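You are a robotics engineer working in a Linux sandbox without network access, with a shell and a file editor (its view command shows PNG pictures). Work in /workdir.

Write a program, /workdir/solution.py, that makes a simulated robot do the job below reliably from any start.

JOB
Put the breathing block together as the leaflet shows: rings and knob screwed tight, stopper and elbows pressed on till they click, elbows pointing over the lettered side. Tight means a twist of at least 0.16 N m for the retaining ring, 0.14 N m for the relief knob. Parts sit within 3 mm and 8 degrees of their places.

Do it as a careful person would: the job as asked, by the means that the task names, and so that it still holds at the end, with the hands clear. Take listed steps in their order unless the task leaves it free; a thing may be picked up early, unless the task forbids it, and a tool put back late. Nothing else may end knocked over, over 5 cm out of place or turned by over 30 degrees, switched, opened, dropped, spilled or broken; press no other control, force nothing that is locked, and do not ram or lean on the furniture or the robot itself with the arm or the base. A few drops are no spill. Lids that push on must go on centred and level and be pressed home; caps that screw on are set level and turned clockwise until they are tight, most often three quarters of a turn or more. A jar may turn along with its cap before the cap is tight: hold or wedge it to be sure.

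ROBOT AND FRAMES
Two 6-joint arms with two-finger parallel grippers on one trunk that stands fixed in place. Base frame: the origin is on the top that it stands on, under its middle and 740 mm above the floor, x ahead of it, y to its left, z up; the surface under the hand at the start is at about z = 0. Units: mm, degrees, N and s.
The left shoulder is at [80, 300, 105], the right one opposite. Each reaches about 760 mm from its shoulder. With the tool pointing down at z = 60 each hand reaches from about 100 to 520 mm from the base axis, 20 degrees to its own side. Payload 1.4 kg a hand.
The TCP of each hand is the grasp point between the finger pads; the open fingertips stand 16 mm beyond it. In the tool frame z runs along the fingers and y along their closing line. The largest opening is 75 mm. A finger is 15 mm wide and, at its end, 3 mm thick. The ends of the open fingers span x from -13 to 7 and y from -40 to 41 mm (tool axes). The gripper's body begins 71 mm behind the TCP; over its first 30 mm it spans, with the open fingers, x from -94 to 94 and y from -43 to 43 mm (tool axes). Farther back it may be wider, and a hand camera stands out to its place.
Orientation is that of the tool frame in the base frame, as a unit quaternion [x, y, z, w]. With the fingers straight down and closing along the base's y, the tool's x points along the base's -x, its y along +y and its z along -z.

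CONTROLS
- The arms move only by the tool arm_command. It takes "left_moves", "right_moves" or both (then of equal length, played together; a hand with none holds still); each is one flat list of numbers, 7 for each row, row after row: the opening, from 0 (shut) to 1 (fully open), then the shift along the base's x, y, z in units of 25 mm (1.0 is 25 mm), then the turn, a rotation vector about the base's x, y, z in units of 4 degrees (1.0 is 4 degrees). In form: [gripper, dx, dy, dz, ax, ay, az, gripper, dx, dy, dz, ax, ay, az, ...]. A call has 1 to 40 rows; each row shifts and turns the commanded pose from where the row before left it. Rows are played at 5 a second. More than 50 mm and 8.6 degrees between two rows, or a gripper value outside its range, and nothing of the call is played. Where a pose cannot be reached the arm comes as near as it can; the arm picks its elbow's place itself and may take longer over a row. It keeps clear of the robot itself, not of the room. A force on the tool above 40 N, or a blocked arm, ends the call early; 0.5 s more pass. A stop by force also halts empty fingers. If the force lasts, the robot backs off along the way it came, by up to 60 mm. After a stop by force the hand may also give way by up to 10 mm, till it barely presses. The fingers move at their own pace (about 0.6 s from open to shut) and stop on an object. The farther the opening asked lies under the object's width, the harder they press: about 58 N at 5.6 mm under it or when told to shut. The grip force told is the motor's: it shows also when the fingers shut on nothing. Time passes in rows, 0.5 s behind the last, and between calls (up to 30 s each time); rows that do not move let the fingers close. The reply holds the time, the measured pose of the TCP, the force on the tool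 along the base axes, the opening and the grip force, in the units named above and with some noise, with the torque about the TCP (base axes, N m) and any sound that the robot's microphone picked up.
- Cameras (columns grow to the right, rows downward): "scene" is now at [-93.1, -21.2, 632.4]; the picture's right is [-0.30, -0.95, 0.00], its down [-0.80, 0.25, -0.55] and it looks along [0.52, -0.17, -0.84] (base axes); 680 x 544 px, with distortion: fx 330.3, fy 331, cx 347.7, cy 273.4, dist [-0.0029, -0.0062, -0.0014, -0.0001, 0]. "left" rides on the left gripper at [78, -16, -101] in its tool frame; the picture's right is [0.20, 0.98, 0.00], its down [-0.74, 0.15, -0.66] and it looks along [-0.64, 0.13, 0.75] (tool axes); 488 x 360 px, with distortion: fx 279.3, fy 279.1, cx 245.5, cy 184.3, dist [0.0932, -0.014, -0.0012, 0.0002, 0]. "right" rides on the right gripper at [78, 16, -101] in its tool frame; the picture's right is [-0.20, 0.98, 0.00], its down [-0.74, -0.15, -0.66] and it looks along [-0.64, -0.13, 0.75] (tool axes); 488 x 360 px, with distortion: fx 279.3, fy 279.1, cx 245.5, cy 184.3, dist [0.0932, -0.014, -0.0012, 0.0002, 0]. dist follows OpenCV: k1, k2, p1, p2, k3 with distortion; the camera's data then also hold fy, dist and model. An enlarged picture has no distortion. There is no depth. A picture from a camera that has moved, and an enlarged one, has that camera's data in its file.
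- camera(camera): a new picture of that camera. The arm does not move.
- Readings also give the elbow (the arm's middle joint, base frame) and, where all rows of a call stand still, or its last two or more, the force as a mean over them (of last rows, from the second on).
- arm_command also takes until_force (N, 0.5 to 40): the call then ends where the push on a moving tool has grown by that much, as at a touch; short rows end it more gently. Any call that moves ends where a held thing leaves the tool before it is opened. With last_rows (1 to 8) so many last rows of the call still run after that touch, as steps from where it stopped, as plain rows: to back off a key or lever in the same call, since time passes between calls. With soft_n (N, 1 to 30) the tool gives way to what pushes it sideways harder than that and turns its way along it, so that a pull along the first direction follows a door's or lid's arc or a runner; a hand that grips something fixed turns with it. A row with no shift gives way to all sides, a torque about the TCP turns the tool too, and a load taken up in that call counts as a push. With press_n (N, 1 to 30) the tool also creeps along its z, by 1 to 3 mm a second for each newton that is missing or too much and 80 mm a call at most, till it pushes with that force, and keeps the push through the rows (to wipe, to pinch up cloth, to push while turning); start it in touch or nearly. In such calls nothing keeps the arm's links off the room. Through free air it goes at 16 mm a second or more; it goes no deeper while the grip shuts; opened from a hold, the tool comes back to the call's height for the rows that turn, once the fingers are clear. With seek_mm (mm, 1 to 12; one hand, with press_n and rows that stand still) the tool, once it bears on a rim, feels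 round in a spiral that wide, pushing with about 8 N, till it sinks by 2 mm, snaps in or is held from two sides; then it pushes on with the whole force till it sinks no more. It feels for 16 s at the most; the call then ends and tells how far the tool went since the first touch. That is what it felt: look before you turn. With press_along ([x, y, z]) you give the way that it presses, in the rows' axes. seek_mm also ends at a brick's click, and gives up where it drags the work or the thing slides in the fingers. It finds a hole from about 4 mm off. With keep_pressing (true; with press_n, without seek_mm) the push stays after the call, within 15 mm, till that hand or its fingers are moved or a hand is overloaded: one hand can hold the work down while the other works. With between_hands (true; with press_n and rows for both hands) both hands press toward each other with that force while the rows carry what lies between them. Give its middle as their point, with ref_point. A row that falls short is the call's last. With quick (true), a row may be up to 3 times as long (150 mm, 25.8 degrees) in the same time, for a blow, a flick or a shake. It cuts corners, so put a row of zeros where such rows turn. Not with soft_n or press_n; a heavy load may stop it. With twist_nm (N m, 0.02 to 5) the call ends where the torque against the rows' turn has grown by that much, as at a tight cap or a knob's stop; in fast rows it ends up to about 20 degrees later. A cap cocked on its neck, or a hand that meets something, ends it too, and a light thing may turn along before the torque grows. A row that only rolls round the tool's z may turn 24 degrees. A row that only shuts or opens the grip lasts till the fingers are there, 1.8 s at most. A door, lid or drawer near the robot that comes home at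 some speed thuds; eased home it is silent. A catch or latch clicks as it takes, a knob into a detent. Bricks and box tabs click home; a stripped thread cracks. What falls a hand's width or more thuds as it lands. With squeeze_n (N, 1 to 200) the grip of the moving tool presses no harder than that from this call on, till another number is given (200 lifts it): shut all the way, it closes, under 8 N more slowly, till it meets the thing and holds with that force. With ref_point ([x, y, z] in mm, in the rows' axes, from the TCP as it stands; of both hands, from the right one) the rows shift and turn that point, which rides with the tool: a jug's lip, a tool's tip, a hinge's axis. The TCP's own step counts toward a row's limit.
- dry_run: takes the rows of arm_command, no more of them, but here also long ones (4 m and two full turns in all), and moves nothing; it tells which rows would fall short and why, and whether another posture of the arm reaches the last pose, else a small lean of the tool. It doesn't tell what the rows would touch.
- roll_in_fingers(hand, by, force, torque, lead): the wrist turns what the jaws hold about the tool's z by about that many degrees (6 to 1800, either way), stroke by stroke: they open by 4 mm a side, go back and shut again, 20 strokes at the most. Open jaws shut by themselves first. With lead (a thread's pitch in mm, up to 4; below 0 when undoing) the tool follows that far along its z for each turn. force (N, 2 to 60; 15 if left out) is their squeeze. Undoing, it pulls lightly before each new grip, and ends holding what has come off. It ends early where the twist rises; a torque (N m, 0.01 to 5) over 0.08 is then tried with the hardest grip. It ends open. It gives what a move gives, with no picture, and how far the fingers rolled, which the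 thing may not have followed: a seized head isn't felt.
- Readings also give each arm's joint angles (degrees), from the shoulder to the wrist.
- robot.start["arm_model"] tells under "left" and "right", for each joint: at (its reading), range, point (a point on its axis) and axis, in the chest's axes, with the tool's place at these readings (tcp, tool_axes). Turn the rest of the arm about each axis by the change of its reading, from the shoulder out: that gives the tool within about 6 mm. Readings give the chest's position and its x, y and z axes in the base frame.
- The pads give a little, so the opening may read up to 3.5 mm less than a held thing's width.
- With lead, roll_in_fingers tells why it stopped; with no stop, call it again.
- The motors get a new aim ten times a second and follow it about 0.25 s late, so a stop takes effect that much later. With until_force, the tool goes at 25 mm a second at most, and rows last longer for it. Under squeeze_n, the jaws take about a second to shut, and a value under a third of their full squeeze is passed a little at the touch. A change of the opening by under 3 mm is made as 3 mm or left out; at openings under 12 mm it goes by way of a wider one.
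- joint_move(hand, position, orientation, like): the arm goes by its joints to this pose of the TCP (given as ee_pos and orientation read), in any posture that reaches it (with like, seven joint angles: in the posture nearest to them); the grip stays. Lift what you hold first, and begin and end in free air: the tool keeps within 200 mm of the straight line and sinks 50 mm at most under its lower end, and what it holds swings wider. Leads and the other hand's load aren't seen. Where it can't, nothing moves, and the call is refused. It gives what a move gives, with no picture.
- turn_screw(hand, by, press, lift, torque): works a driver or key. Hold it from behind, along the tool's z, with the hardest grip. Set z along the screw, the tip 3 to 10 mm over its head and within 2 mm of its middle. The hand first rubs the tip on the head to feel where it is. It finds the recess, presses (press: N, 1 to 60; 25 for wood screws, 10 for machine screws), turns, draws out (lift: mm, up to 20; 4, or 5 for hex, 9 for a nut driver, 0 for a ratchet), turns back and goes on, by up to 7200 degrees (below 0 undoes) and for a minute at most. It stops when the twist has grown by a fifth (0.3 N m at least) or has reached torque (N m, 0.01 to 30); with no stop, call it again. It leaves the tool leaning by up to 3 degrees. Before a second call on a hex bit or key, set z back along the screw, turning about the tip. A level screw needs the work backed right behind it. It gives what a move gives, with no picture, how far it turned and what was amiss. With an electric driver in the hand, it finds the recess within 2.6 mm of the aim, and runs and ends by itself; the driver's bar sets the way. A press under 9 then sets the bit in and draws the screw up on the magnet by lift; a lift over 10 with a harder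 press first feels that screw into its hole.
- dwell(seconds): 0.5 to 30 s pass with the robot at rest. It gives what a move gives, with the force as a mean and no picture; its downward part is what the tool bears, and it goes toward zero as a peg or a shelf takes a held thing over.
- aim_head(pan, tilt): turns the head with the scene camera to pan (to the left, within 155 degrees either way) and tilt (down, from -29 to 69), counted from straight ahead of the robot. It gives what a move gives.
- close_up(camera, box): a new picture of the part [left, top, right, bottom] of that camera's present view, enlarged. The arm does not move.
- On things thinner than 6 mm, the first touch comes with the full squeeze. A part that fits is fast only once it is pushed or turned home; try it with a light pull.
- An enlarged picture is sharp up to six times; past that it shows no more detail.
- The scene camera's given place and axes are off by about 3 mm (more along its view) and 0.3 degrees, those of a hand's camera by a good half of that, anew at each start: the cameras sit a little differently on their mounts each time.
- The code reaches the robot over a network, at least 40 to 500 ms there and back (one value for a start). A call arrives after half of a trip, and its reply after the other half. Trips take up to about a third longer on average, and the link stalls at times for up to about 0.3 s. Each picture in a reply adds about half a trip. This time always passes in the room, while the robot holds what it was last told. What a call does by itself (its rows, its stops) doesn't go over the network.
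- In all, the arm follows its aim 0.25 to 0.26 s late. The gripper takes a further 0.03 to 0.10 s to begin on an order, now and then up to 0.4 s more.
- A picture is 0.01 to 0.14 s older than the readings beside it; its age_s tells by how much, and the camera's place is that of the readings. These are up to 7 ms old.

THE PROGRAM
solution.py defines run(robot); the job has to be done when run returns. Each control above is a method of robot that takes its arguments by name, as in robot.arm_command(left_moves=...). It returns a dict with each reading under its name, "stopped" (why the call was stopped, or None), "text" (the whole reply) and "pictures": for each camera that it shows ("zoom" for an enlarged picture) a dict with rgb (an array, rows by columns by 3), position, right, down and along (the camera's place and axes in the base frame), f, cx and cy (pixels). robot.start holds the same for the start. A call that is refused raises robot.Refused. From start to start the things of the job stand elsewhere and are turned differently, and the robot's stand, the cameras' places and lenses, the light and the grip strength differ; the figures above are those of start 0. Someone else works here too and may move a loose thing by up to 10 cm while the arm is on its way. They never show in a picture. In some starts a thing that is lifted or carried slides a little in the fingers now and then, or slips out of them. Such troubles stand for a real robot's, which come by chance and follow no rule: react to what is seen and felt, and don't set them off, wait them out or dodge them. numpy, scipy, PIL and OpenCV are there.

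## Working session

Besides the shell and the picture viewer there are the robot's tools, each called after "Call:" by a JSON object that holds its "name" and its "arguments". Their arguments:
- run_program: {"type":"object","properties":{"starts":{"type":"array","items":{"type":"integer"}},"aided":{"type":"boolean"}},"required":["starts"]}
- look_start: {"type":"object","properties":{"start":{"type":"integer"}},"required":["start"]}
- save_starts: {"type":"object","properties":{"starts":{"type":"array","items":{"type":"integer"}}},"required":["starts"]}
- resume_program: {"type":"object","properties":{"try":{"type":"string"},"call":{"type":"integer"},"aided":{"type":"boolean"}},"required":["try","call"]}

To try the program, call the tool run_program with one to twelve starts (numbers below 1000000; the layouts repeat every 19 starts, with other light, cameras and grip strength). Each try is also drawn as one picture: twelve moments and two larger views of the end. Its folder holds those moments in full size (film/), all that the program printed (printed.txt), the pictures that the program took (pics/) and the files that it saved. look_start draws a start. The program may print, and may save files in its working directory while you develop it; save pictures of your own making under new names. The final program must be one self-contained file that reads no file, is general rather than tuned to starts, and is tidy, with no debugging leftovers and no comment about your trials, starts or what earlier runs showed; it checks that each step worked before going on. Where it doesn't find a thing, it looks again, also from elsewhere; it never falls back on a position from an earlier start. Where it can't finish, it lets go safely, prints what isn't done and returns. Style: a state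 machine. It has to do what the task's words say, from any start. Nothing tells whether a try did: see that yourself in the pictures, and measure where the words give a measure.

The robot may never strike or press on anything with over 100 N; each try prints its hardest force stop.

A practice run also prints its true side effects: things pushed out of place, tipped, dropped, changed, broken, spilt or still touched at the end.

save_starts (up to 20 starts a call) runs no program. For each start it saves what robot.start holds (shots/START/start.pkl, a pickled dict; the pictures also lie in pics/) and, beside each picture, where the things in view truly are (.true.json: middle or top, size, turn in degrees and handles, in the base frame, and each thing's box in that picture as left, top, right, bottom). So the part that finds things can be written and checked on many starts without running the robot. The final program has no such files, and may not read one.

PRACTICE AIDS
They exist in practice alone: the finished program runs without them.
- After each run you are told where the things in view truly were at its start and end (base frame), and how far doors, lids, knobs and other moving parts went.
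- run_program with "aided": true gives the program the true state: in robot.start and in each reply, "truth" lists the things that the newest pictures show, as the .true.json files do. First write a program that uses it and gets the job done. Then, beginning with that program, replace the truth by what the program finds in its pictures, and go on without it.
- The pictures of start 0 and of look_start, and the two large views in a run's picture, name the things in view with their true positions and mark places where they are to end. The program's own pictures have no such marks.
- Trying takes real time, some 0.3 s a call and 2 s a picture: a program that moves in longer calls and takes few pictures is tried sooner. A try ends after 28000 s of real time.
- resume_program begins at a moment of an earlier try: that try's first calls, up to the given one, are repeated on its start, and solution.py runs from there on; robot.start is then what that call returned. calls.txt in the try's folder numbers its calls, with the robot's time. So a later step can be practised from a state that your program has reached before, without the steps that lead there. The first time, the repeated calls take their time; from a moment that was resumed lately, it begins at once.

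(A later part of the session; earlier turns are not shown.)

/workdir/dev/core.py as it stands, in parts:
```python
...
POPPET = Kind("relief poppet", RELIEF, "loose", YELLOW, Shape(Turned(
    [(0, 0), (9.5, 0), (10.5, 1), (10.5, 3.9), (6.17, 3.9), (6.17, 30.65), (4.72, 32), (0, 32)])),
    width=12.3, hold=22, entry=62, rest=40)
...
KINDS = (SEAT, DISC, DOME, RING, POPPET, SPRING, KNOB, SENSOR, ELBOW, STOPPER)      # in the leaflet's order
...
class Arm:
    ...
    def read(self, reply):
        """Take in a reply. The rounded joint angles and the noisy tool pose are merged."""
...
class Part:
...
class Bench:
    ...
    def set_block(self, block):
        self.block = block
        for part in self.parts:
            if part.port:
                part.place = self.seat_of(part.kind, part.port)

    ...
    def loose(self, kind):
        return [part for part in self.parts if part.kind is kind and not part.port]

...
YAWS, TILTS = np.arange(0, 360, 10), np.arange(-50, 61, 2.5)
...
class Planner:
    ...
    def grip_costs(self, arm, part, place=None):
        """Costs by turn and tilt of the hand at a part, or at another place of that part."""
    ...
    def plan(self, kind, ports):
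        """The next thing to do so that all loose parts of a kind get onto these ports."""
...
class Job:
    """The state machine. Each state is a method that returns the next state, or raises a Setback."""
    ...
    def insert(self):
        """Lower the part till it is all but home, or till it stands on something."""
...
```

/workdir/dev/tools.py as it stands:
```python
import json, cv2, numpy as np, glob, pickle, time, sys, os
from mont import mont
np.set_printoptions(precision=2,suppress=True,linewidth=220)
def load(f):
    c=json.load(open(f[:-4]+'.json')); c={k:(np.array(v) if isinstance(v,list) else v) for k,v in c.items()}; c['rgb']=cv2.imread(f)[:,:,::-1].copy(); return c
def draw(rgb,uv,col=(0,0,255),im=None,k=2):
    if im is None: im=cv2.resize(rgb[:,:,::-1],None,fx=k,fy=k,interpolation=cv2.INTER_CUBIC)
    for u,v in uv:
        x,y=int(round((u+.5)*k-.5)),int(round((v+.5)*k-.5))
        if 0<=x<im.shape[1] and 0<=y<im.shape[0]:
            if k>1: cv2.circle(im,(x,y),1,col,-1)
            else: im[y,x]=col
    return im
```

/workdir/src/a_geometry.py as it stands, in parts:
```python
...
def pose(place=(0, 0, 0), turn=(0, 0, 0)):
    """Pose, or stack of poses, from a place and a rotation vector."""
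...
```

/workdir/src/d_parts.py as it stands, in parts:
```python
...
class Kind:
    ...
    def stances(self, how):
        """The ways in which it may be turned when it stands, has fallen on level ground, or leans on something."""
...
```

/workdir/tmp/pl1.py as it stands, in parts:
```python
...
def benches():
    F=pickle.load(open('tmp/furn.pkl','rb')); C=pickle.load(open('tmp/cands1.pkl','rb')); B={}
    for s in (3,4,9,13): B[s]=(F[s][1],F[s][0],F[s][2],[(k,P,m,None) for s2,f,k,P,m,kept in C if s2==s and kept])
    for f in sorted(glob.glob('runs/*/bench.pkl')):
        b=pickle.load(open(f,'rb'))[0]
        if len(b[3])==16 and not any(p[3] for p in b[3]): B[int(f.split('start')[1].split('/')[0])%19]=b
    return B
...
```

```bash
cd /workdir && cat src/a_geometry.py src/d_parts.py src/f_bench.py
```

```text
"""Put the breathing block together as its leaflet shows.

The scene camera finds the block and the loose parts. The hand cameras calibrate the arms on the
block, guide each grasp, and measure the held part against its port before it goes in. All seeing
is done by fitting the known outlines of the things to the edges in a picture.
Units are mm, degrees, N and N m. Poses are 4 x 4 matrices.
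"""
from contextlib import suppress
from copy import copy
from dataclasses import dataclass
from enum import Enum
from itertools import islice, product

import cv2
import numpy as np
from numpy.linalg import inv, norm
from scipy.optimize import least_squares
from scipy.spatial.transform import Rotation


class Setback(Exception):
    """A step did not go as it should."""


# ---------------------------------------------------------------------------------- poses

X, Y, Z = np.eye(3)


def pose(place=(0, 0, 0), turn=(0, 0, 0)):
    """Pose, or stack of poses, from a place and a rotation vector."""
    place, turn = np.broadcast_arrays(np.asarray(place, float), np.asarray(turn, float))
    shape = place.shape[:-1]
    result = np.zeros(shape + (4, 4))
    result[..., :3, :3] = Rotation.from_rotvec(np.radians(turn).reshape(-1, 3)).as_matrix().reshape(shape + (3, 3))
    result[..., :3, 3] = place
    result[..., 3, 3] = 1
    return result


def about(axis, degrees):
    return pose(turn=np.multiply.outer(degrees, axis))


def along(axis, distance):
    return pose(np.multiply.outer(distance, axis))


def apply(frame, points):
    """Points given in a frame, or in each of a stack of frames, as seen from outside it."""
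    points = np.asarray(points, float)
    if points.ndim == 1:
        return frame[..., :3, :3] @ points + frame[..., :3, 3]
    return points @ frame[..., :3, :3].swapaxes(-1, -2) + frame[..., None, :3, 3]


def change(old, new):
    """Shift and rotation vector, in the outer axes, that lead from one pose to another."""
    turn = new[..., :3, :3] @ old[..., :3, :3].swapaxes(-1, -2)
    turn = Rotation.from_matrix(turn.reshape(-1, 3, 3)).as_rotvec(degrees=True).reshape(turn.shape[:-1])
    return np.concatenate([new[..., :3, 3] - old[..., :3, 3], turn], -1)


def changed(old, step, pivot=(0, 0, 0)):
    """A pose shifted and turned, in the outer axes, about a point of its own."""
    centre = apply(old, pivot)
    return pose(centre + step[..., :3], step[..., 3:]) @ pose(-centre) @ old


def yaw_of(frame):
    """Bearing of a frame that leans about its y axis or about its x axis."""
    return wrapped(bearing(frame[:, 1]) - 90) if abs(frame[2, 1]) < 0.8 else bearing(frame[:, 0])


def lean_of(frame):
    return np.degrees(np.arccos(np.clip(frame[..., 2, 2], -1, 1)))


def lean_toward(frame, yaw):
    """By how much a frame's z axis leans toward a bearing."""
    return bearing((about(Z, -yaw) @ frame)[..., 2::-2, 2])


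def bearing(vector):
    return np.degrees(np.arctan2(vector[..., 1], vector[..., 0]))


def wrapped(degrees):
    return (degrees + 180) % 360 - 180


def aligning(a, b):
    """The shortest rotation that takes direction a to direction b."""
    axis = np.cross(a, b)
    return about(axis / (norm(axis) + 1e-12), np.degrees(np.arctan2(norm(axis), a @ b)))


# ---------------------------------------------------------------------------------- the kit

def port(x, y, outer, bore, top, floor):
    return Turned([(outer, 40), (outer, top - 0.9), (outer - 0.9, top), (bore + 1.2, top), (bore, top - 1.2),
                   (bore, 40), (floor, 40.25), (0, 40.25)], pose((x, y, 0)), unseen=(5,))


# The block's frame is on the table under its middle. Its lettered side faces along -y.
PORTS = {
    "INSP valve": port(-82, 30, 23.1, 18.9, 56, 11.9),
    "EXP valve": port(0, 30, 23.1, 18.9, 56, 11.9),
    "relief": port(82, 30, 17.1, 10.95, 62, 6.85),
    "INSP": port(-82, -42, 13.5, 9.5, 54, 5.9),
    "EXP": port(0, -42, 13.5, 9.5, 54, 5.9),
    "oxygen": port(82, -42, 13.0, 8.5, 50, 5.9),
}
VALVES, RELIEF, HOSES, OXYGEN = ("INSP valve", "EXP valve"), ("relief",), ("INSP", "EXP"), ("oxygen",)
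BLOCK_HALF, BLOCK_TOP = (120, 70), 40
BLOCK, BLOCK_RIM = Shape(*PORTS.values()), rectangle(BLOCK_HALF, BLOCK_TOP)

TRAY_HALF, TRAY_FLOOR, TRAY_TOP = (130, 120), 8, 14
TRAY_MAT = rectangle((125, 115), 10)

# The leaflet leans back. Its frame is at the middle of its lower edge.
LEAFLET_HALF, LEAFLET_TOP = 210, np.array([0, 134, 265])
LEAFLET = Lines([[X * x + LEAFLET_TOP * v / 297 for x in (-210, 210)] for v in (0, 96, 183, 270, 297)]
                + [[X * x + LEAFLET_TOP * v / 297 for v in (0, 297)] for x in (-210, -200, -120, 40, 200, 210)]
                + [[X * x + LEAFLET_TOP * v / 297 for v in (96, 270)] for x in (-40, 120)])

# Colours, as the middle and the half width of their hue, saturation and value.
MINT, GREEN = (152, 22, 0.45, 0.25, 0.7, 0.35), (138, 20, 0.8, 0.25, 0.5, 0.45)
BLUE, RED, YELLOW = (215, 20, 0.75, 0.3, 0.6, 0.45), (5, 20, 0.75, 0.3, 0.6, 0.45), (48, 22, 0.75, 0.3, 0.6, 0.45)
BLACK, WHITE = (0, 180, 0.5, 0.5, 0, 0.38), (0, 180, 0, 0.25, 1, 0.5)
GREY, CLEAR = (0, 180, 0, 0.28, 0.5, 0.42), (0, 180, 0, 0.42, 1, 0.75)


@dataclass(eq=False)
class Kind:
    """A kind of part. Its frame is at the middle of its foot, with z up as it is mounted."""
    name: str
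    ports: tuple
    joint: str          # loose, screw or press
    tint: tuple
    shape: Shape
    width: float        # where it is gripped
    hold: float         # height on the part that the fingertips reach down to
    entry: float        # height of its foot over the table where it first meets its port
    rest: float         # height of its foot when it is home
    clarity: float = 0.6        # the usual score of its outline
    either_way_up: bool = False

    def __post_init__(self):
        self.body = self.shape.pieces[0]
        self.round = len(self.shape.pieces) == 1
        self.height, self.radius = self.body.top, self.body.radius
        self.middle = Z * self.height / 2
        self.size = np.hypot(self.radius if self.round else SPOUT.top, self.height / 2)
        radii, heights = self.body.profile.T
        self.tipping = np.degrees(np.arctan2(radii[heights == 0].max(), self.height / 2))
        self.belly = heights[radii.argmax()]

    def lowest(self, place):
        """Height of its lowest point."""
        ups = [(place @ piece.place)[2] for piece in self.shape.pieces]
        return min(up[3] + min(piece.profile @ (-norm(up[:2]), up[2])) for piece, up in zip(self.shape.pieces, ups))

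    def grounded(self, place, level):
        return along(Z, level - self.lowest(place)) @ place

    def stances(self, how):
        """The ways in which it may be turned when it stands, has fallen on level ground, or leans on something."""
        if how == "upright":
            leans = [pose()]
        elif how == "askew":
            leans = list(about(Y, np.arange(20, 90 if self.either_way_up else 180, 28)))
        else:
            hull = cv2.convexHull(np.float32(np.r_[self.body.profile, self.body.profile * (-1, 1)]))[:, 0]
            leans = [about(Y, bearing(side)) for side in np.roll(hull, -1, 0) - hull if side[1] > 8]
            if not self.round:      # it rolls or tips onto its spout
                leans = [about(Y, 90 * side) @ about(Z, 10 * side) for side in (1, -1)] + list(about(X, (33.5, 90)))
            leans += [] if self.either_way_up else [about(Y, 180)]
        return [about(Z, yaw) @ lean for lean in leans
                for yaw in range(0, 1 if self.round and abs(lean[2, 2]) > 0.99 else 360, 30 if how == "askew" else 15)]


SEAT = Kind("valve seat", VALVES, "loose", BLACK, Shape(Turned(
    [(0, 0), (17.5, 0), (18.45, 1), (18.45, 7.9), (15.65, 7.9), (15.65, 24.8), (14.45, 26), (12.55, 26), (4, 26),
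     (2.3, 26), (2.3, 39.5), (0.9, 41), (0, 41)])), width=31.3, hold=17, entry=56, rest=40)
DISC = Kind("valve disc", VALVES, "loose", WHITE, Shape(Turned(
    [(2.85, 0), (13.55, 0), (13.55, 2), (6, 2), (6, 12), (2.85, 12), (2.85, 0)], unseen=(6,))),
    width=12, hold=5, entry=81, rest=66, clarity=0.65)
DOME = Kind("valve dome", VALVES, "loose", CLEAR, Shape(Turned(
    [(17.5, 0), (18.45, 0.9), (18.45, 6), (22.55, 6), (22.55, 9), (18.5, 9), (18.5, 34.2), (17, 35.7), (0, 37),
     (0, 34.7), (16.3, 33.3), (16.3, 0.9)], unseen=(0,), clear=True)), width=37, hold=20, entry=66, rest=50, clarity=0.37)
RING = Kind("retaining ring", VALVES, "screw", BLUE, Shape(Turned(
    [(24.2, 0), (27.95, 0), (27.95, 15.2), (27.15, 16), (19.07, 16), (19.07, 13), (24.2, 13), (24.2, 0)],
    unseen=(7,))), width=55.5, hold=4, entry=73, rest=46.7)
POPPET = Kind("relief poppet", RELIEF, "loose", YELLOW, Shape(Turned(
    [(0, 0), (9.5, 0), (10.5, 1), (10.5, 3.9), (6.17, 3.9), (6.17, 30.65), (4.72, 32), (0, 32)])),
    width=12.3, hold=22, entry=62, rest=40)
SPRING = Kind("relief spring", RELIEF, "loose", GREY, Shape(Turned(
    [(6.9, 0), (9.8, 0), (9.8, 1.9), (9.4, 1.9), (9.4, 27.8), (9.8, 27.8), (9.8, 29.7), (6.9, 29.7), (6.9, 27.8),
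     (6.9, 0)], unseen=(3, 4, 9))), width=19.6, hold=19, entry=72, rest=44, clarity=0.55, either_way_up=True)
KNOB = Kind("relief knob", RELIEF, "screw", RED, Shape(Turned(
    [(0, 0), (21.9, 0), (21.9, 29.3), (19.44, 31.9), (12.04, 31.9), (0, 31.9)])),
    width=43.8, hold=14, entry=64, rest=50)
SENSOR = Kind("flow sensor", HOSES, "loose", YELLOW, Shape(Turned(
    [(5.45, 0), (8, 0), (9, 1), (9, 11.9), (9, 16.1), (9, 27), (8, 28), (5.45, 28), (5.45, 0)], unseen=(8,))),
    width=18, hold=16, entry=54, rest=40, either_way_up=True)
SPOUT = Turned([(10.55, 13), (10.55, 38.4), (8.8, 38.4), (8.8, 13)], pose((0, 0, 24.7), (90, 0, 0)), unseen=(0, 3))
ELBOW = Kind("hose elbow", HOSES, "press", GREY, Shape(Turned(
    [(0, 0), (17, 0), (17, 35), (14, 38), (0, 38)]), SPOUT), width=34, hold=18, entry=68, rest=40, clarity=0.55)
STOPPER = Kind("port stopper", OXYGEN, "press", GREEN, Shape(Turned(
    [(0, 0), (6.7, 0), (7.7, 1), (7.7, 9), (12.95, 9), (12.95, 19.5), (11.45, 21), (0, 21)])),
    width=25.9, hold=11, entry=50, rest=41)
KINDS = (SEAT, DISC, DOME, RING, POPPET, SPRING, KNOB, SENSOR, ELBOW, STOPPER)      # in the leaflet's order


# ---------------------------------------------------------------------------------- the bench

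@dataclass(eq=False)
class Part:
    kind: Kind
    place: np.ndarray
    merit: float = 1.0      # how clearly it was seen, about 1 for a good sighting
    port: str = None        # set once it is mounted
    hidden: bool = False    # only a hand camera has seen it

    @property
    def middle(self):
        return apply(self.place, self.kind.middle)

    @property
    def lean(self):
        """By how much it has fallen over about its y axis, or zero if it stands."""
        lean = lean_toward(self.place, yaw_of(self.place))
        return lean if abs(lean) > 45 and abs(self.place[2, 1]) < 0.8 else 0.0

    @property
    def turn_doubt(self):
        """The likely error of its yaw, if the yaw shows."""
        return 0 if self.kind.round and abs(self.place[2, 2]) > 0.9 else 8

    def levelled(self):
        """The same part, if it is round turned about its axis till its y axis is level."""
        return Part(self.kind, self.place @ about(Z, self.kind.round * bearing(-self.place[2])))

    def likenesses(self):
        """Its pose, and for a fallen part the pose that looks the same but rights it the other way round."""
        if self.lean and self.kind.either_way_up:
            return self.place, self.place @ pose(2 * self.kind.middle, X * 180)
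        if self.kind.round and abs(self.lean) > 160:
            return self.place, self.place @ about(Z, 180)
        return (self.place,)

    def posts(self):
        """Upright cylinders that enclose the part, each as x, y, top and radius."""
        profile, slope = self.kind.body.profile, np.sin(np.radians(lean_of(self.place)))
        levels, posts = self.kind.height * np.array([0, 0.25, 0.65, 1]), []
        for low, high in zip(levels, levels[1:]):
            radius, ends = profile[profile[:, 1] > low, 0].max(), apply(self.place, np.outer((low, high), Z))
            posts.append((*ends[:, :2].mean(0), ends[:, 2].max() + radius * slope, radius + slope))
        if not self.kind.round:
            posts += [(*apply(self.place @ SPOUT.place, Z * way) + Z * SPOUT.radius, 13) for way in (20, 30)]
        return posts


def box_distance(frame, points, half):
    """Level distance of points from a rectangle, negative inside it."""
    beyond = abs(apply(inv(frame), points)[..., :2]) - half
    return norm(np.maximum(beyond, 0), axis=-1) + np.minimum(beyond.max(-1), 0)


def table_grid(step):
    return np.mgrid[80:760:step, -780:781:step, 0:1].reshape(3, -1).T.astype(float)


class Bench:
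    """Where things are, as last seen."""

    def __init__(self, feet):
        self.feet = feet
        self.block = self.leaflet = None
        self.trays, self.parts = [], []

    def ground(self, point):
        if box_distance(self.block, point, BLOCK_HALF) < 0:
            return BLOCK_TOP
        return TRAY_FLOOR * any(box_distance(tray, point, TRAY_HALF) < 0 for tray in self.trays)

    def seat_of(self, kind, port):
        return self.block @ PORTS[port].place @ along(Z, kind.rest)

    def is_home(self, part, port):
        off = inv(self.seat_of(part.kind, port)) @ part.place
        return norm(off[:3, 3]) < 2.8 and lean_of(off) < 7 and (part.kind.round or abs(yaw_of(off)) < 6)

    def set_block(self, block):
        self.block = block
        for part in self.parts:
            if part.port:
                part.place = self.seat_of(part.kind, part.port)

    def port_under(self, part):
        return next((port for port in part.kind.ports
                     if norm((self.seat_of(part.kind, port) - part.place)[:2, 3]) < 5), None)

    def block_shape(self):
        """The ports with all that is mounted on them."""
        return Shape(BLOCK, *(Placed(part.kind.shape, PORTS[part.port].place @ along(Z, part.kind.rest))
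                              for part in self.parts if part.port))

    def loose(self, kind):
        return [part for part in self.parts if part.kind is kind and not part.port]

    def stack(self, port):
        return sorted((part for part in self.parts if part.port == port), key=lambda part: KINDS.index(part.kind))

    def open_steps(self):
        """What is still to be mounted, and where, in the leaflet's order."""
        done = [(part.kind, part.port) for part in self.parts]
        return [(kind, port) for kind in KINDS for port in kind.ports if (kind, port) not in done]

    def lacking(self, merit=0):
        """The kinds of which too few have been seen so clearly."""
        return [kind for kind in KINDS
                if sum(part.kind is kind and part.merit > merit for part in self.parts) < len(kind.ports)]

    def covers(self, without=None):
        return [Placed(part.kind.shape, part.place) for part in self.parts if part is not without]

    def has_room_for(self, part):
        """Whether a loose part could lie there: not in a port or in the robot, nor behind the leaflet."""
        if self.leaflet is not None:
            x, y, _ = apply(inv(self.leaflet), part.middle)
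            if y > 0 and abs(x) < LEAFLET_HALF + 0.3 * y:
                return False
        half = min(part.kind.radius, part.kind.height / 2) if 0 < abs(part.lean) < 160 else part.kind.radius
        return (all(norm(part.middle[:2] - (self.block @ port.place)[:2, 3]) > port.radius + 0.7 * half
                    for port in PORTS.values())
                and all(norm(part.middle[:2] - foot[:2, 3]) > 70 for foot in (pose(), *self.feet)))

    def distance(self, points, without=()):
        """Distance of points from the nearest thing that rises from the table or from the floor of a tray."""
        shape, points = points.shape[:-1], points.reshape(-1, 3)
        x, y, z = np.float32(points.T.copy())
        gap = np.maximum(box_distance(self.block, points, BLOCK_HALF), z - BLOCK_TOP)
        for tray in self.trays:
            gap = np.minimum(gap, np.maximum(abs(box_distance(tray, points, TRAY_HALF) + 2) - 2, z - TRAY_TOP))
        if self.leaflet is not None:
            across, back, _ = apply(inv(self.leaflet), points).T
            before = (z * LEAFLET_TOP[1] - back * LEAFLET_TOP[2]) / norm(LEAFLET_TOP)
            gap = np.minimum(gap, np.max([abs(across) - LEAFLET_HALF, z - LEAFLET_TOP[2], before], axis=0) - 4)
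        posts = [*TRUNK, *((*foot[:2, 3], 400, 55) for foot in self.feet)]
        posts += [(*apply(self.block @ port.place, Z * port.top), port.radius)
                  for name, port in PORTS.items() if name not in without]
        posts += [post for part in self.parts if part not in without for post in part.posts()]
        for post_x, post_y, top, radius in np.float32(posts):
            gap = np.minimum(gap, np.maximum(np.sqrt((x - post_x) ** 2 + (y - post_y) ** 2) - radius, z - top))
        return gap.reshape(shape)
```

```bash
cd /workdir && cat src/e_arm.py src/g_survey.py
```

```text
# ---------------------------------------------------------------------------------- the arms

LIMITS = np.array([(-145, 145), (-80, 110), (22, 165), (-82, 82), (-75, 75), (-113, 113)], float)
WRIST, TIP = np.array([(-44, 0, -166.3), (0, 0, 14.5)])         # in the tool frame
UPPER_ARM, FOREARM, PALM, CROOK = 264, 252.3, 74, 13.75
FRICTION = np.array([0.15, 0.15, 0.15, 0.45, 0.5, 0.55])         # degrees by which a moving joint trails
ROW_UNITS = np.array([25, 25, 25, 4, 4, 4])
FULL_OPENING = 75
RISE, PARKED = np.array([(0, -5, 0, 0, 0, 0), (140, 30, 50, 70, 0, 0)], float)
FOLDED = (-12, 97, 68, 0)                                        # shoulder, elbow, nod and sway
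TRUNK = ((0, 0, 700, 60), (0, 0, 50, 95))                        # as upright cylinders: x, y, top and radius


def slant(degrees):
    return np.multiply.outer(np.sin(np.radians(degrees)), X) + np.multiply.outer(np.cos(np.radians(degrees)), Z)


def forward(joints):
    """Tool pose over the arm's foot for these joint angles."""
    swing, shoulder, elbow, nod, sway, roll = np.moveaxis(joints, -1, 0)
    pitch = shoulder + elbow + nod
    wrist = (20, 0, 105.1) + UPPER_ARM * slant(shoulder) + FOREARM * slant(shoulder + elbow - CROOK) + PALM * slant(pitch)
    return about(Z, swing) @ pose(wrist) @ about(Y, pitch) @ about(X, sway) @ about(Z, roll) @ pose(-WRIST)


def inverse(tool):
    """Joint angles for a tool pose over the arm's foot. Out of reach, the elbow stays at its limit."""
    wrist = apply(tool, WRIST)
    swing = bearing(wrist)
    local = about(Z, -swing) @ tool
    pitch = np.degrees(np.arctan2(local[..., 0, 2], local[..., 2, 2])) % 360
    span = apply(local, WRIST) - (20, 0, 105.1) - PALM * slant(pitch)
    cosine = ((span ** 2).sum(-1) - UPPER_ARM ** 2 - FOREARM ** 2) / (2 * UPPER_ARM * FOREARM)
    elbow = np.clip(np.degrees(np.arccos(np.clip(cosine, -1, 1))) + CROOK, *LIMITS[2])
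    shoulder = bearing(span[..., ::-2]) - bearing((UPPER_ARM * Z + FOREARM * slant(elbow - CROOK))[..., ::-2])
    sway = -np.degrees(np.arcsin(np.clip(local[..., 1, 2], -1, 1)))
    return np.stack([swing, shoulder, elbow, pitch - shoulder - elbow, sway, bearing(local[..., 1, 1::-1])], -1)


def leeway(joints):
    """Degrees left to the nearest joint limit."""
    return np.minimum(joints - LIMITS[:, 0], LIMITS[:, 1] - joints).min(-1)


def hand(yaw, tilt):
    """Tool orientation with a level closing line, whose fingers lean from straight down toward a bearing."""
    return about(Z, yaw) @ about(Y, 180 - np.asarray(tilt, float))


def sweep(stations, pace=42):
    """Rows of joint angles that pass through stations, at so many mm a row, and ease off at both ends."""
    fine = np.vstack([np.linspace(a, b, 30) for a, b in zip(stations, stations[1:])])
    tools = forward(fine)
    steps = change(tools[:-1], tools[1:])
    rows = np.r_[0, np.maximum(norm(steps[:, :3], axis=1) / pace, norm(steps[:, 3:], axis=1) / 7).cumsum()]
    count = int(rows[-1]) + 3
    paces = np.minimum(np.minimum(np.arange(count), np.arange(count)[::-1]) + 1, 3)
    return np.array([np.interp(paces.cumsum() / paces.sum() * rows[-1], rows, angle) for angle in fine.T]).T


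class Arm:
    """One arm. It keeps a model of where the tool truly is for given readings, and moves by that model."""
    # Likely errors: joint zeros, sag of three joints, backlash of the swing, pose of the foot, pose of the tool.
    DOUBT = np.r_[[2.0] * 6, [0.7] * 3, 0.1, [4.0] * 3, 0.6, 0.6, 0.1, [1.5] * 3, [0.3] * 3]

    def __init__(self, robot, side):
        self.robot, self.side = robot, side
        self.outward = 1 if side == "left" else -1
        self.signs = np.array([-self.outward, 1, 1, 1, -self.outward, -self.outward])
        self.foot = pose(np.multiply(robot.start["arm_model"][side]["point"][0], (1, 1, 0)))
        self.errors, self.backlash = np.zeros(len(self.DOUBT)), 0.0
        self.joints, self.opening = np.zeros(6), FULL_OPENING
        self.read(robot.start)
        self.aim_at(self.joints)
        self.picture, self.calibrated = robot.start["pictures"][side], False
        self.mount = inv(self.tool) @ Lens(self.picture).place

    def read(self, reply):
        """Take in a reply. The rounded joint angles and the noisy tool pose are merged."""
        angles = (np.delete(reply[self.side + "_joint angles"], 2) - (0, 0, 0, 0, 90, 0)) * self.signs
        turn = Rotation.from_quat(reply[self.side + "_orientation"]).as_rotvec(degrees=True)
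        noise = np.array([0.12, 0.12, 0.12, 0.06, 0.06, 0.06])
        miss = change(self.foot @ forward(angles), pose(reply[self.side + "_ee_pos"], turn)) / noise
        rates = self.rates(angles) / noise
        angles += np.linalg.solve(rates @ rates.T + np.eye(6) / 0.035 ** 2, rates @ miss)
        self.backlash = np.clip(self.backlash + (angles[0] - self.joints[0]) / 0.15, -1, 1)
        self.joints, self.reply = angles, reply
        self.width = reply[self.side + "_grip_width"]
        self.force, self.moment = np.array(reply[self.side + "_ft_force"]), np.array(reply[self.side + "_moment"])

    @staticmethod
    def rates(joints):
        """Shift and turn of the tool for a degree of each joint, one row for each."""
        return change(forward(joints), forward(joints + 0.01 * np.eye(6))) / 0.01

    @staticmethod
    def bends(joints, errors):
        upper, fore, palm = np.moveaxis(np.sin(np.radians(joints[..., 1:4].cumsum(-1) - (0, CROOK, 0))), -1, 0)
        bends = errors[:6] + 0 * joints
        bends[..., 1:4] += errors[6:9] * np.stack([1.4 * upper + fore + 0.3 * palm, fore + 0.3 * palm, palm], -1)
        return bends

    def tool_at(self, joints, errors=None, backlash=0.0):
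        errors = self.errors if errors is None else errors
        true = joints + self.bends(joints, errors)
        true[..., 0] -= (0.1 + errors[9]) * backlash
        return self.foot @ pose(errors[10:13], errors[13:16]) @ forward(true) @ pose(errors[16:19], errors[19:])

    def joints_for(self, tool):
        errors = self.errors
        true = inverse(inv(self.foot @ pose(errors[10:13], errors[13:16])) @ tool @ inv(pose(errors[16:19], errors[19:])))
        return true - self.bends(true - self.bends(true, errors), errors)

    @property
    def tool(self):
        return self.tool_at(self.joints, backlash=self.backlash)

    def calibrate(self, sightings):
        """Fit the errors to sightings, each of readings, backlash and the tool pose seen. Tell the misses."""
        joints, backlash, seen = map(np.array, zip(*sightings))

        def misses(errors):
            miss = change(self.tool_at(joints, errors, backlash), seen) / (0.3, 0.3, 0.3, 0.15, 0.15, 0.15)
            return np.r_[miss.ravel(), errors / self.DOUBT]

        self.errors = least_squares(misses, self.errors, loss="soft_l1", f_scale=2.5).x
        return norm(change(self.tool_at(joints, backlash=backlash), seen)[:, :3], axis=1)

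    def aim_at(self, joints):
        """Note that the robot's aim has been set anew."""
        self.aim, self.wanted, self.ways, self.lag = joints, joints, np.zeros(6), np.zeros(6)

    def play(self, aims, **options):
        """Send joint aims as rows, and tell why they were stopped, if they were."""
        for first in range(0, len(aims), 40):
            tools = forward(np.vstack([self.aim, aims[first:first + 40]]))
            rows = np.insert(change(tools[:-1], tools[1:]) / ROW_UNITS, 0, self.opening / FULL_OPENING, 1)
            try:
                self.read(self.robot.arm_command(**{self.side + "_moves": rows.ravel().tolist()}, **options))
            except self.robot.Refused as refusal:
                self.wanted = self.aim - self.lag
                return str(refusal)
            self.aim = aims[first:first + 40][-1]
            short = norm(change(tools[-1], forward(self.joints))[:3]) > 16 + 2 * norm(self.force)
            if self.reply["stopped"] or short:
                self.aim_at(self.joints)
                return self.reply["stopped"] or "the arm fell short"
        return None

    def follow(self, path, **options):
        """Go through joint angles, leading each joint by its friction and its lasting lag."""
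        aims = []
        for joints in path:
            self.ways = np.clip(self.ways + (joints - self.wanted) / FRICTION, -1, 1)
            self.wanted = joints
            aims.append(joints + self.lag + FRICTION * self.ways)
        return self.play(np.clip(aims + aims[-1:], *LIMITS.T), **options)

    def go(self, path, free=True):
        """Follow a path to its end. Moves in free air teach the lasting lag."""
        start = self.wanted
        stopped = self.follow(path)
        if stopped:
            raise Setback(stopped)
        if free:
            miss, rates = self.wanted - self.joints_for(self.tool), self.rates(self.joints)[:, :3]
            wrist = 0.3 * miss[3:] * (abs(self.wanted - start)[3:] > 3)
            rest = np.linalg.solve(rates[:3].T, np.clip(0.6 * miss @ rates, -3, 3) - wrist @ rates[3:])
            self.lag = np.clip(self.lag + np.r_[rest, wrist], -3, 3)

    @property
    def goal(self):
        return self.tool_at(self.wanted)

    def move(self, goal, pace=12, free=True):
        """Go straight to a tool pose, at so many mm a row."""
        step = change(self.goal, goal)
        rows = int(max(norm(step[:3]) / pace, norm(step[3:]) / 6)) + 1
        self.go(self.joints_for(changed(self.goal, np.outer(np.arange(1, rows + 1) / rows, step))), free)

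    def settle(self):
        """Repeat the last aim, with the lag that was learnt, till the tool is about there."""
        for _ in range(4):
            if norm(change(self.goal, self.tool)[:3]) > 2.5:
                self.go([self.wanted])

    def high_way(self, joints):
        """Stations that rise, fold the arm, swing it round high over the bench, and come down to joint angles."""
        start, end = ([angles, angles + RISE, np.r_[angles[0], FOLDED, angles[5]]] for angles in (self.wanted, joints))
        return start + end[::-1]

    def travel(self, joints):
        self.go(sweep(self.high_way(joints)))

    def park(self):
        """Get out of the way. Rows add up small errors in the robot's aim, which a move to a given pose clears."""
        parked = PARKED * (self.outward, 1, 1, 1, 1, 1)
        if abs(self.wanted - parked).max() > 3:
            self.travel(parked)
            tool = self.foot @ forward(parked)
            with suppress(self.robot.Refused):
                self.read(self.robot.joint_move(hand=self.side, position=tool[:3, 3].tolist(),
                                                orientation=Rotation.from_matrix(tool[:3, :3]).as_quat().tolist()))
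                self.aim_at(self.joints if self.reply["stopped"] else parked)

    def grip(self, opening, squeeze=200):
        self.opening = min(opening, FULL_OPENING)
        self.play(np.array([self.aim] * 2), squeeze_n=squeeze)

    def look(self, covers=(), point=None, radius=None):
        """A picture of the hand's camera, enlarged round a point if one is given."""
        place = self.tool @ self.mount
        if point is None:
            picture = self.robot.camera(camera=self.side)["pictures"][self.side]
        else:
            box = Lens(self.picture, place).box_round(point, radius)
            picture = self.robot.close_up(camera=self.side, box=box)["pictures"]["zoom"]
        return View(picture, place, [Placed(Fingers(self.width), self.tool), *covers])

    def find_mount(self):
        """Correct the camera's place on the hand by where it sees the fingers."""
        view = View(self.look().picture, self.mount)
        fit = view.locate(Fingers(self.width), pose(), (2, 2, 2, 0.15, 0.15, 0.15), view.eye, 1.2)
        if fit.score > 0.4:
            self.mount = inv(fit.place) @ self.mount


# ---------------------------------------------------------------------------------- finding things

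def sight(view, guess, doubt, close=False):
    """Fit a guessed part in a picture. Close to the hand it is shaded and partly hidden, so less is asked there."""
    kind = guess.kind
    step, peaks = (1, 3) if close else (1.5, 1)
    doubt = (*doubt, guess.turn_doubt)[:6]
    fit = view.locate(kind.shape, guess.place, doubt, kind.middle, step, peaks)
    if not kind.round and fit.score > 0.2:      # its body fits whichever way the spout points
        turned = fit.place @ about(Z, np.arange(0, 360, 10))
        tallies = np.array([view.tally(kind.shape, place, 1.5 * step) for place in turned])
        if tallies.max() > 1.1 * tallies[0]:
            fit = view.locate(kind.shape, turned[tallies.argmax()], (*doubt[:5], 5), kind.middle, step, 1)
    score = fit.score if close else view.support(kind.shape, fit.place, kind.tint, step)
    return Part(kind, fit.place, score / kind.clarity)


class Survey:
    """Keeps the bench up to date from pictures."""
    SURE, PRESUMED, DOUBTFUL, FAINT = 0.78, 0.7, 0.6, 0.4       # merits of a sighting

    def __init__(self, robot, bench):
        self.robot, self.bench = robot, bench
        self.scene, self.views = None, []
        self.mistakes = []      # sightings that a close look did not bear out

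    def update(self):
        """Look for everything where it was, then ever more widely for what is not there."""
        bench, self.views = self.bench, []
        if not self.furniture_stands():
            self.find_furniture()
        self.keep_best([self.confirm(part) for part in bench.parts])
        for kind in bench.lacking(self.SURE):
            self.keep_best(bench.parts + self.perched(kind))
        self.find_parts(self.views)
        if bench.lacking():
            seen = len(self.views)
            for spot in table_grid(130):
                if min(norm(spot - thing[:3, 3]) for thing in [bench.block, *bench.trays]) < 330:
                    self.view_of(spot)
            self.find_parts(self.views[seen:])

    def view_of(self, point, border=40):
        """An enlarged picture of the scene camera that shows a point."""
        for view in self.views:
            if view.shows(view.pixels(point), border):
                return view
        reply = self.robot.close_up(camera="scene", box=self.scene.box_round(point, 185))
        self.views.append(View(reply["pictures"]["zoom"]))
        return self.views[-1]

    def furniture_stands(self):
        """Whether the block and the trays are about where they were."""
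        bench = self.bench
        if bench.block is None:
            return False
        block = self.fit_block(self.view_of(bench.block[:3, 3], 200), bench.block, 3)
        if block.score < 0.25:
            return False
        bench.set_block(block.place)
        return all(self.view_of(tray[:3, 3], 200).locate(TRAY_MAT, tray, (2, 2, 1, 0, 0, 1), Z * 10, 5).score > 0.2
                   for tray in bench.trays)

    def fit_block(self, view, guess, doubt):
        guess = pose(guess[:3, 3] * (1, 1, 0), Z * yaw_of(guess))
        shape = Shape(BLOCK_RIM, self.bench.block_shape())
        return view.locate(shape, guess, (doubt, doubt, 0, 0, 0, 2), Z * BLOCK_TOP, 4, 1)

    def find_furniture(self):
        """Turn the head till the block is about in the middle of its picture, and find the trays and the leaflet."""
        bench, pans = self.bench, [self.robot.start["head pan, tilt"][0], 0, -40, 40]
        for _ in range(7):
            pan = pans.pop(0) if pans else 0
            self.robot.aim_head(pan=float(pan), tilt=55)
            self.scene, self.views = View(self.robot.camera(camera="scene")["pictures"]["scene"]), []
            trays = self.find_trays()
            block = self.find_block(trays)
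            if block.score > 0.3:
                facing = bearing(block.place[:3, 3] - self.scene.eye)
                if abs(facing - pan) > 8:
                    pans.insert(0, facing)
                    continue
                bench.set_block(block.place)
                bench.trays, bench.leaflet = trays, self.find_leaflet()
                for thing in (bench.block, *trays):
                    self.view_of(thing[:3, 3], 200)
                bench.set_block(self.fit_block(self.views[0], bench.block, 2).place)
                return
        raise Setback("the block is not to be seen")

    def find_trays(self):
        view, spots, trays = self.scene, table_grid(12), []
        pixels = view.pixels(spots + Z * TRAY_FLOOR)
        green = view.sample(cv2.blur(np.float32(view.tinted(MINT)), (61, 61)), pixels) > 0.25
        for guess in view.search(TRAY_MAT, spots[green], np.arange(0, 180, 4), MINT) if green.any() else ():
            if all(norm(guess[:3, 3] - tray[:3, 3]) > 240 for tray in trays):
                fit = view.locate(TRAY_MAT, guess, (6, 6, 0, 0, 0, 2), Z * 10, 8)
                trays += [fit.place] if fit.score > 0.3 else []
            if len(trays) == 2:
                break
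        return trays

    def find_block(self, trays):
        spots = table_grid(12)
        for tray in trays:
            spots = spots[box_distance(tray, spots, TRAY_HALF) > 50]
        guesses = islice(self.scene.search(BLOCK_RIM, spots, np.arange(0, 180, 4)), 12)
        return max((self.fit_block(self.scene, guess @ about(Z, turn), 6) for guess, turn in product(guesses, (0, 180))),
                   key=lambda fit: fit.score)

    def find_leaflet(self):
        spots = table_grid(12)
        spots = spots[norm(spots - self.bench.block[:3, 3], axis=1) < 450]
        fit = max((self.scene.locate(LEAFLET, guess, (8, 8, 1, 0.5, 0.5, 2), LEAFLET_TOP / 2, 12, 1)
                   for guess in islice(self.scene.search(LEAFLET, spots, np.arange(-150, -29, 4)), 8)),
                  key=lambda fit: fit.score)
        return fit.place if fit.score > 0.22 else None

    def confirm(self, part):
        """Look for a part at its known place. One that cannot be seen well is presumed there till it is seen elsewhere."""
        bench, kind = self.bench, part.kind
        fast = part.port and (kind.joint != "loose" or bench.stack(part.port)[-1] is not part)
        if fast and kind.round:
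            return Part(kind, part.place, np.inf, part.port)
        view = self.view_of(part.middle)
        if bench.ground(part.middle) == BLOCK_TOP:
            view = view.covered([Placed(BLOCK, bench.block), *bench.covers(part)])
        else:
            part.place = kind.grounded(part.place, bench.ground(part.middle))
        seen = sight(view, part, (0.5, 0.5, 0.3, 0.3, 0.3) if fast else (2, 2, 0.3, 0.3, 0.3))
        if fast and seen.merit > self.SURE and not bench.is_home(seen, part.port):
            return seen
        if part.port:
            return Part(kind, part.place, np.inf if fast or seen.merit > self.FAINT else self.PRESUMED, part.port)
        if part.hidden and seen.merit < self.PRESUMED:
            return Part(kind, part.place, self.PRESUMED, hidden=True)
        return seen

    def perched(self, kind):
        """Sightings of a kind on the ports that await it."""
        bench, found = self.bench, []
        for port in kind.ports:
            if next((step[0] for step in bench.open_steps() if step[1] == port), None) is kind:
                seat = bench.seat_of(kind, port)
                view = self.view_of(seat[:3, 3]).covered([Placed(BLOCK, bench.block)])
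                part = max((sight(view, Part(kind, along(Z, rise) @ seat), (slack, slack, 3, 3 * slack, 3 * slack))
                            for rise, slack in ((0, 0.5), (7, 1.5), (kind.entry - kind.rest, 3))),
                           key=lambda part: part.merit)
                part.port = port if kind.joint == "loose" and bench.is_home(part, port) else None
                found.append(part)
        return found

    def find_parts(self, views, hidden=False):
        """Search pictures for the kinds that are lacking, in ever less likely stances."""
        for how, merit in (("upright", self.SURE), ("fallen", self.SURE), ("askew", self.PRESUMED - 0.01)):
            found = [part for view, kind in product(views, self.bench.lacking(merit))
                     for part in self.spot(view, kind, how)]
            for part in found:
                part.hidden = hidden
            self.keep_best(self.bench.parts + found)

    def spot(self, view, kind, how):
        """Sightings of a kind anywhere in a picture."""
        bench, tried = self.bench, []
        stances = [kind.grounded(stance, TRAY_FLOOR) for stance in kind.stances(how)]
        tries = min(len(stances), 4)
        for match in view.scan(kind.shape, stances, kind.middle, kind.tint, 2.5):
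            guess = self.on_ground(view, Part(kind, match.place))
            if (not bench.has_room_for(guess)
                    or any(part.merit > self.SURE and self.clash(guess, part) for part in bench.parts)
                    or sum(norm(guess.middle - part.middle) < 15 for part in tried) >= tries):
                continue
            if how == "askew":
                guess = self.on_ground(view, sight(view, guess, (2, 2, 0.3, 10, 10, 10)).levelled())
            tried.append(sight(view, guess, (2, 2, 0.3, 0.5, 0.5)))
            if len(tried) == 4 * tries:
                break
        return tried

    def on_ground(self, view, part):
        """A part moved along the line of sight till it rests on the block, a tray or the table."""
        middle = part.middle
        for level in (BLOCK_TOP, TRAY_FLOOR, 0):
            share = (level - part.kind.lowest(part.place)) / (view.eye - middle)[2]
            if self.bench.ground(middle + share * (view.eye - middle)) == level:
                break
        return Part(part.kind, pose(share * (view.eye - middle)) @ part.place)

    @staticmethod
    def clash(one, other):
        """Whether two sightings would fill the same room."""
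        apart = norm(one.middle[:2] - other.middle[:2])
        stacked = one.kind is not other.kind and (one.port in other.kind.ports or other.port in one.kind.ports)
        return apart < 0.8 * (one.kind.radius + other.kind.radius) and not stacked

    def keep_best(self, sightings):
        """Keep the clearest sightings, as many of each kind as the kit has."""
        def credit(part):
            return part.merit - 0.12 * sum(part.kind is wrong.kind and norm(change(part.place, wrong.place)) < 8
                                           for wrong in self.mistakes)

        kept = []
        for part in sorted(sightings, key=credit, reverse=True):
            if (credit(part) > self.DOUBTFUL and not any(self.clash(part, other) for other in kept)
                    and sum(other.kind is part.kind for other in kept) < len(part.kind.ports)):
                kept.append(part)
        self.bench.parts = kept
```

```bash
cd /workdir && cat > tmp/pl2.py <<'E'
import sys; sys.path.insert(0,'dev'); sys.path.insert(0,'tmp')
from pl1 import *
B=benches(); s=13
j=Job(R); b=j.bench; b.block,b.trays,b.leaflet,ps=B[s]; b.parts=[Part(KINDS[k],P,m,port) for k,P,m,port in ps]
for kind in KINDS[:4]:
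    for p,port in zip(b.loose(kind),kind.ports): p.port=port
b.set_block(b.block)
k=POPPET; print('tipping',k.tipping, 'lean', b.loose(k)[0].lean)
for it in range(3):
    p=j.planner.plan(k,['relief'])
    print(p.cost,p.arm.side,p.turn,p.tilt,p.stand and (p.stand.lean,p.stand.middle))
    part=p.part
    for arm in j.arms:
        c=j.planner.grip_costs(arm,part)
        print(arm.side); print(np.round(np.c_[TILTS,c.T][::2].T,0))
    p.part.place=p.stand.place
up=Part(k,pose(p.stand.middle*(1,1,0)+Z*8))
c=j.planner.grip_costs(p.arm,part,up.place)
print(np.round(np.c_[TILTS,c.min(0)].T,0))
for k in KINDS: print(k.name,round(k.tipping),sorted({round(Part(k,s).lean) for s in k.stances('fallen')}))
E
python3 - <<'E'
import numpy as np; np.set_printoptions(linewidth=250,suppress=True)
exec(open('/workdir/tmp/pl2.py').read())
E
```

```text
tipping 30.699722550814414 lean 98.77302759498414
35.698197730064365 left 0 22.5 (np.float64(95.0), array([124.53, 116.15,   9.41]))
left
[[-50. -45. -40. -35. -30. -25. -20. -15. -10.  -5.   0.   5.  10.  15.  20.  25.  30.  35.  40.  45.  50.  55.  60.]
 [ inf  inf  inf  inf  inf  inf  inf  inf  inf  inf  inf  inf  inf  inf   4.   2.   2.   8.  inf  inf  inf  inf  inf]
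 [ inf  inf  inf  inf  inf  inf  inf  inf  inf  inf  inf  inf  inf  inf  inf  inf  inf  inf  inf  inf  inf  inf  inf]]
right
[[-50. -45. -40. -35. -30. -25. -20. -15. -10.  -5.   0.   5.  10.  15.  20.  25.  30.  35.  40.  45.  50.  55.  60.]
 [ inf  inf  inf  inf  inf  inf  inf  inf  inf  inf  inf  inf  inf  inf  inf  inf  inf  inf  inf  inf  inf  inf  inf]
 [ inf  inf  inf  inf  inf  inf  inf  inf  inf  inf  inf  inf  inf  inf  inf  inf  inf  inf  inf  inf  inf  inf  inf]]
31.61802951695072 left 180 -5.0 (np.float64(95.0), array([124.53, 116.15,   9.41]))
left
[[-50. -45. -40. -35. -30. -25. -20. -15. -10.  -5.   0.   5.  10.  15.  20.  25.  30.  35.  40.  45.  50.  55.  60.]
 [ inf  inf  inf  inf  inf  inf  inf  inf  inf  inf  inf   4.   1.   1.   1.   2.  inf  inf  inf  inf  inf  inf  inf]
 [ inf  inf  inf  inf  inf  inf   6.   3.   2.   1.   2.   6.  inf  inf  inf  inf  inf  inf  inf  inf  inf  inf  inf]]
right
[[-50. -45. -40. -35. -30. -25. -20. -15. -10.  -5.   0.   5.  10.  15.  20.  25.  30.  35.  40.  45.  50.  55.  60.]
 [ inf  inf  inf  inf  inf  inf  inf  inf  inf  inf  inf   6.   4.  inf  inf  inf  inf  inf  inf  inf  inf  inf  inf]
 [ inf  inf  inf  inf  inf  inf  inf  inf  inf  inf   3.   6.  inf  inf  inf  inf  inf  inf  inf  inf  inf  inf  inf]]
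31.61802951695072 left 180 -5.0 (np.float64(95.0), array([124.53, 116.15,   9.41]))
left
[[-50. -45. -40. -35. -30. -25. -20. -15. -10.  -5.   0.   5.  10.  15.  20.  25.  30.  35.  40.  45.  50.  55.  60.]
 [ inf  inf  inf  inf  inf  inf  inf  inf  inf  inf  inf   4.   1.   1.   1.   2.  inf  inf  inf  inf  inf  inf  inf]
 [ inf  inf  inf  inf  inf  inf   6.   3.   2.   1.   2.   6.  inf  inf  inf  inf  inf  inf  inf  inf  inf  inf  inf]]
right
[[-50. -45. -40. -35. -30. -25. -20. -15. -10.  -5.   0.   5.  10.  15.  20.  25.  30.  35.  40.  45.  50.  55.  60.]
 [ inf  inf  inf  inf  inf  inf  inf  inf  inf  inf  inf   6.   4.  inf  inf  inf  inf  inf  inf  inf  inf  inf  inf]
 [ inf  inf  inf  inf  inf  inf  inf  inf  inf  inf   3.   6.  inf  inf  inf  inf  inf  inf  inf  inf  inf  inf  inf]]
[[-50. -48. -45. -42. -40. -38. -35. -32. -30. -28. -25. -22. -20. -18. -15. -12. -10.  -8.  -5.  -2.   0.   2.   5.   8.  10.  12.  15.  18.  20.  22.  25.  28.  30.  32.  35.  38.  40.  42.  45.  48.  50.  52.  55.
   58.  60.]
 [  6.   3.   2.   1.   1.   1.   1.   1.   1.   1.   1.   1.   1.   1.   1.   1.   1.   1.   1.   1.   0.   0.   0.   0.   0.   0.   0.   0.   0.   0.   0.   0.   1.   1.   1.   1.   1.   1.   1.   2.   2.   2.   2.
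    3.   4.]]
valve seat 40 [99, 132, 180]
valve disc 66 [127, 180]
valve dome 43 [99, 180]
retaining ring 74 [90, 180]
relief poppet 31 [99, 180]
relief spring 33 [90]
relief knob 54 [90, 180]
flow sensor 30 [90]
hose elbow 42 [-90, 0, 90, 180]
port stopper 33 [90, 180]
```

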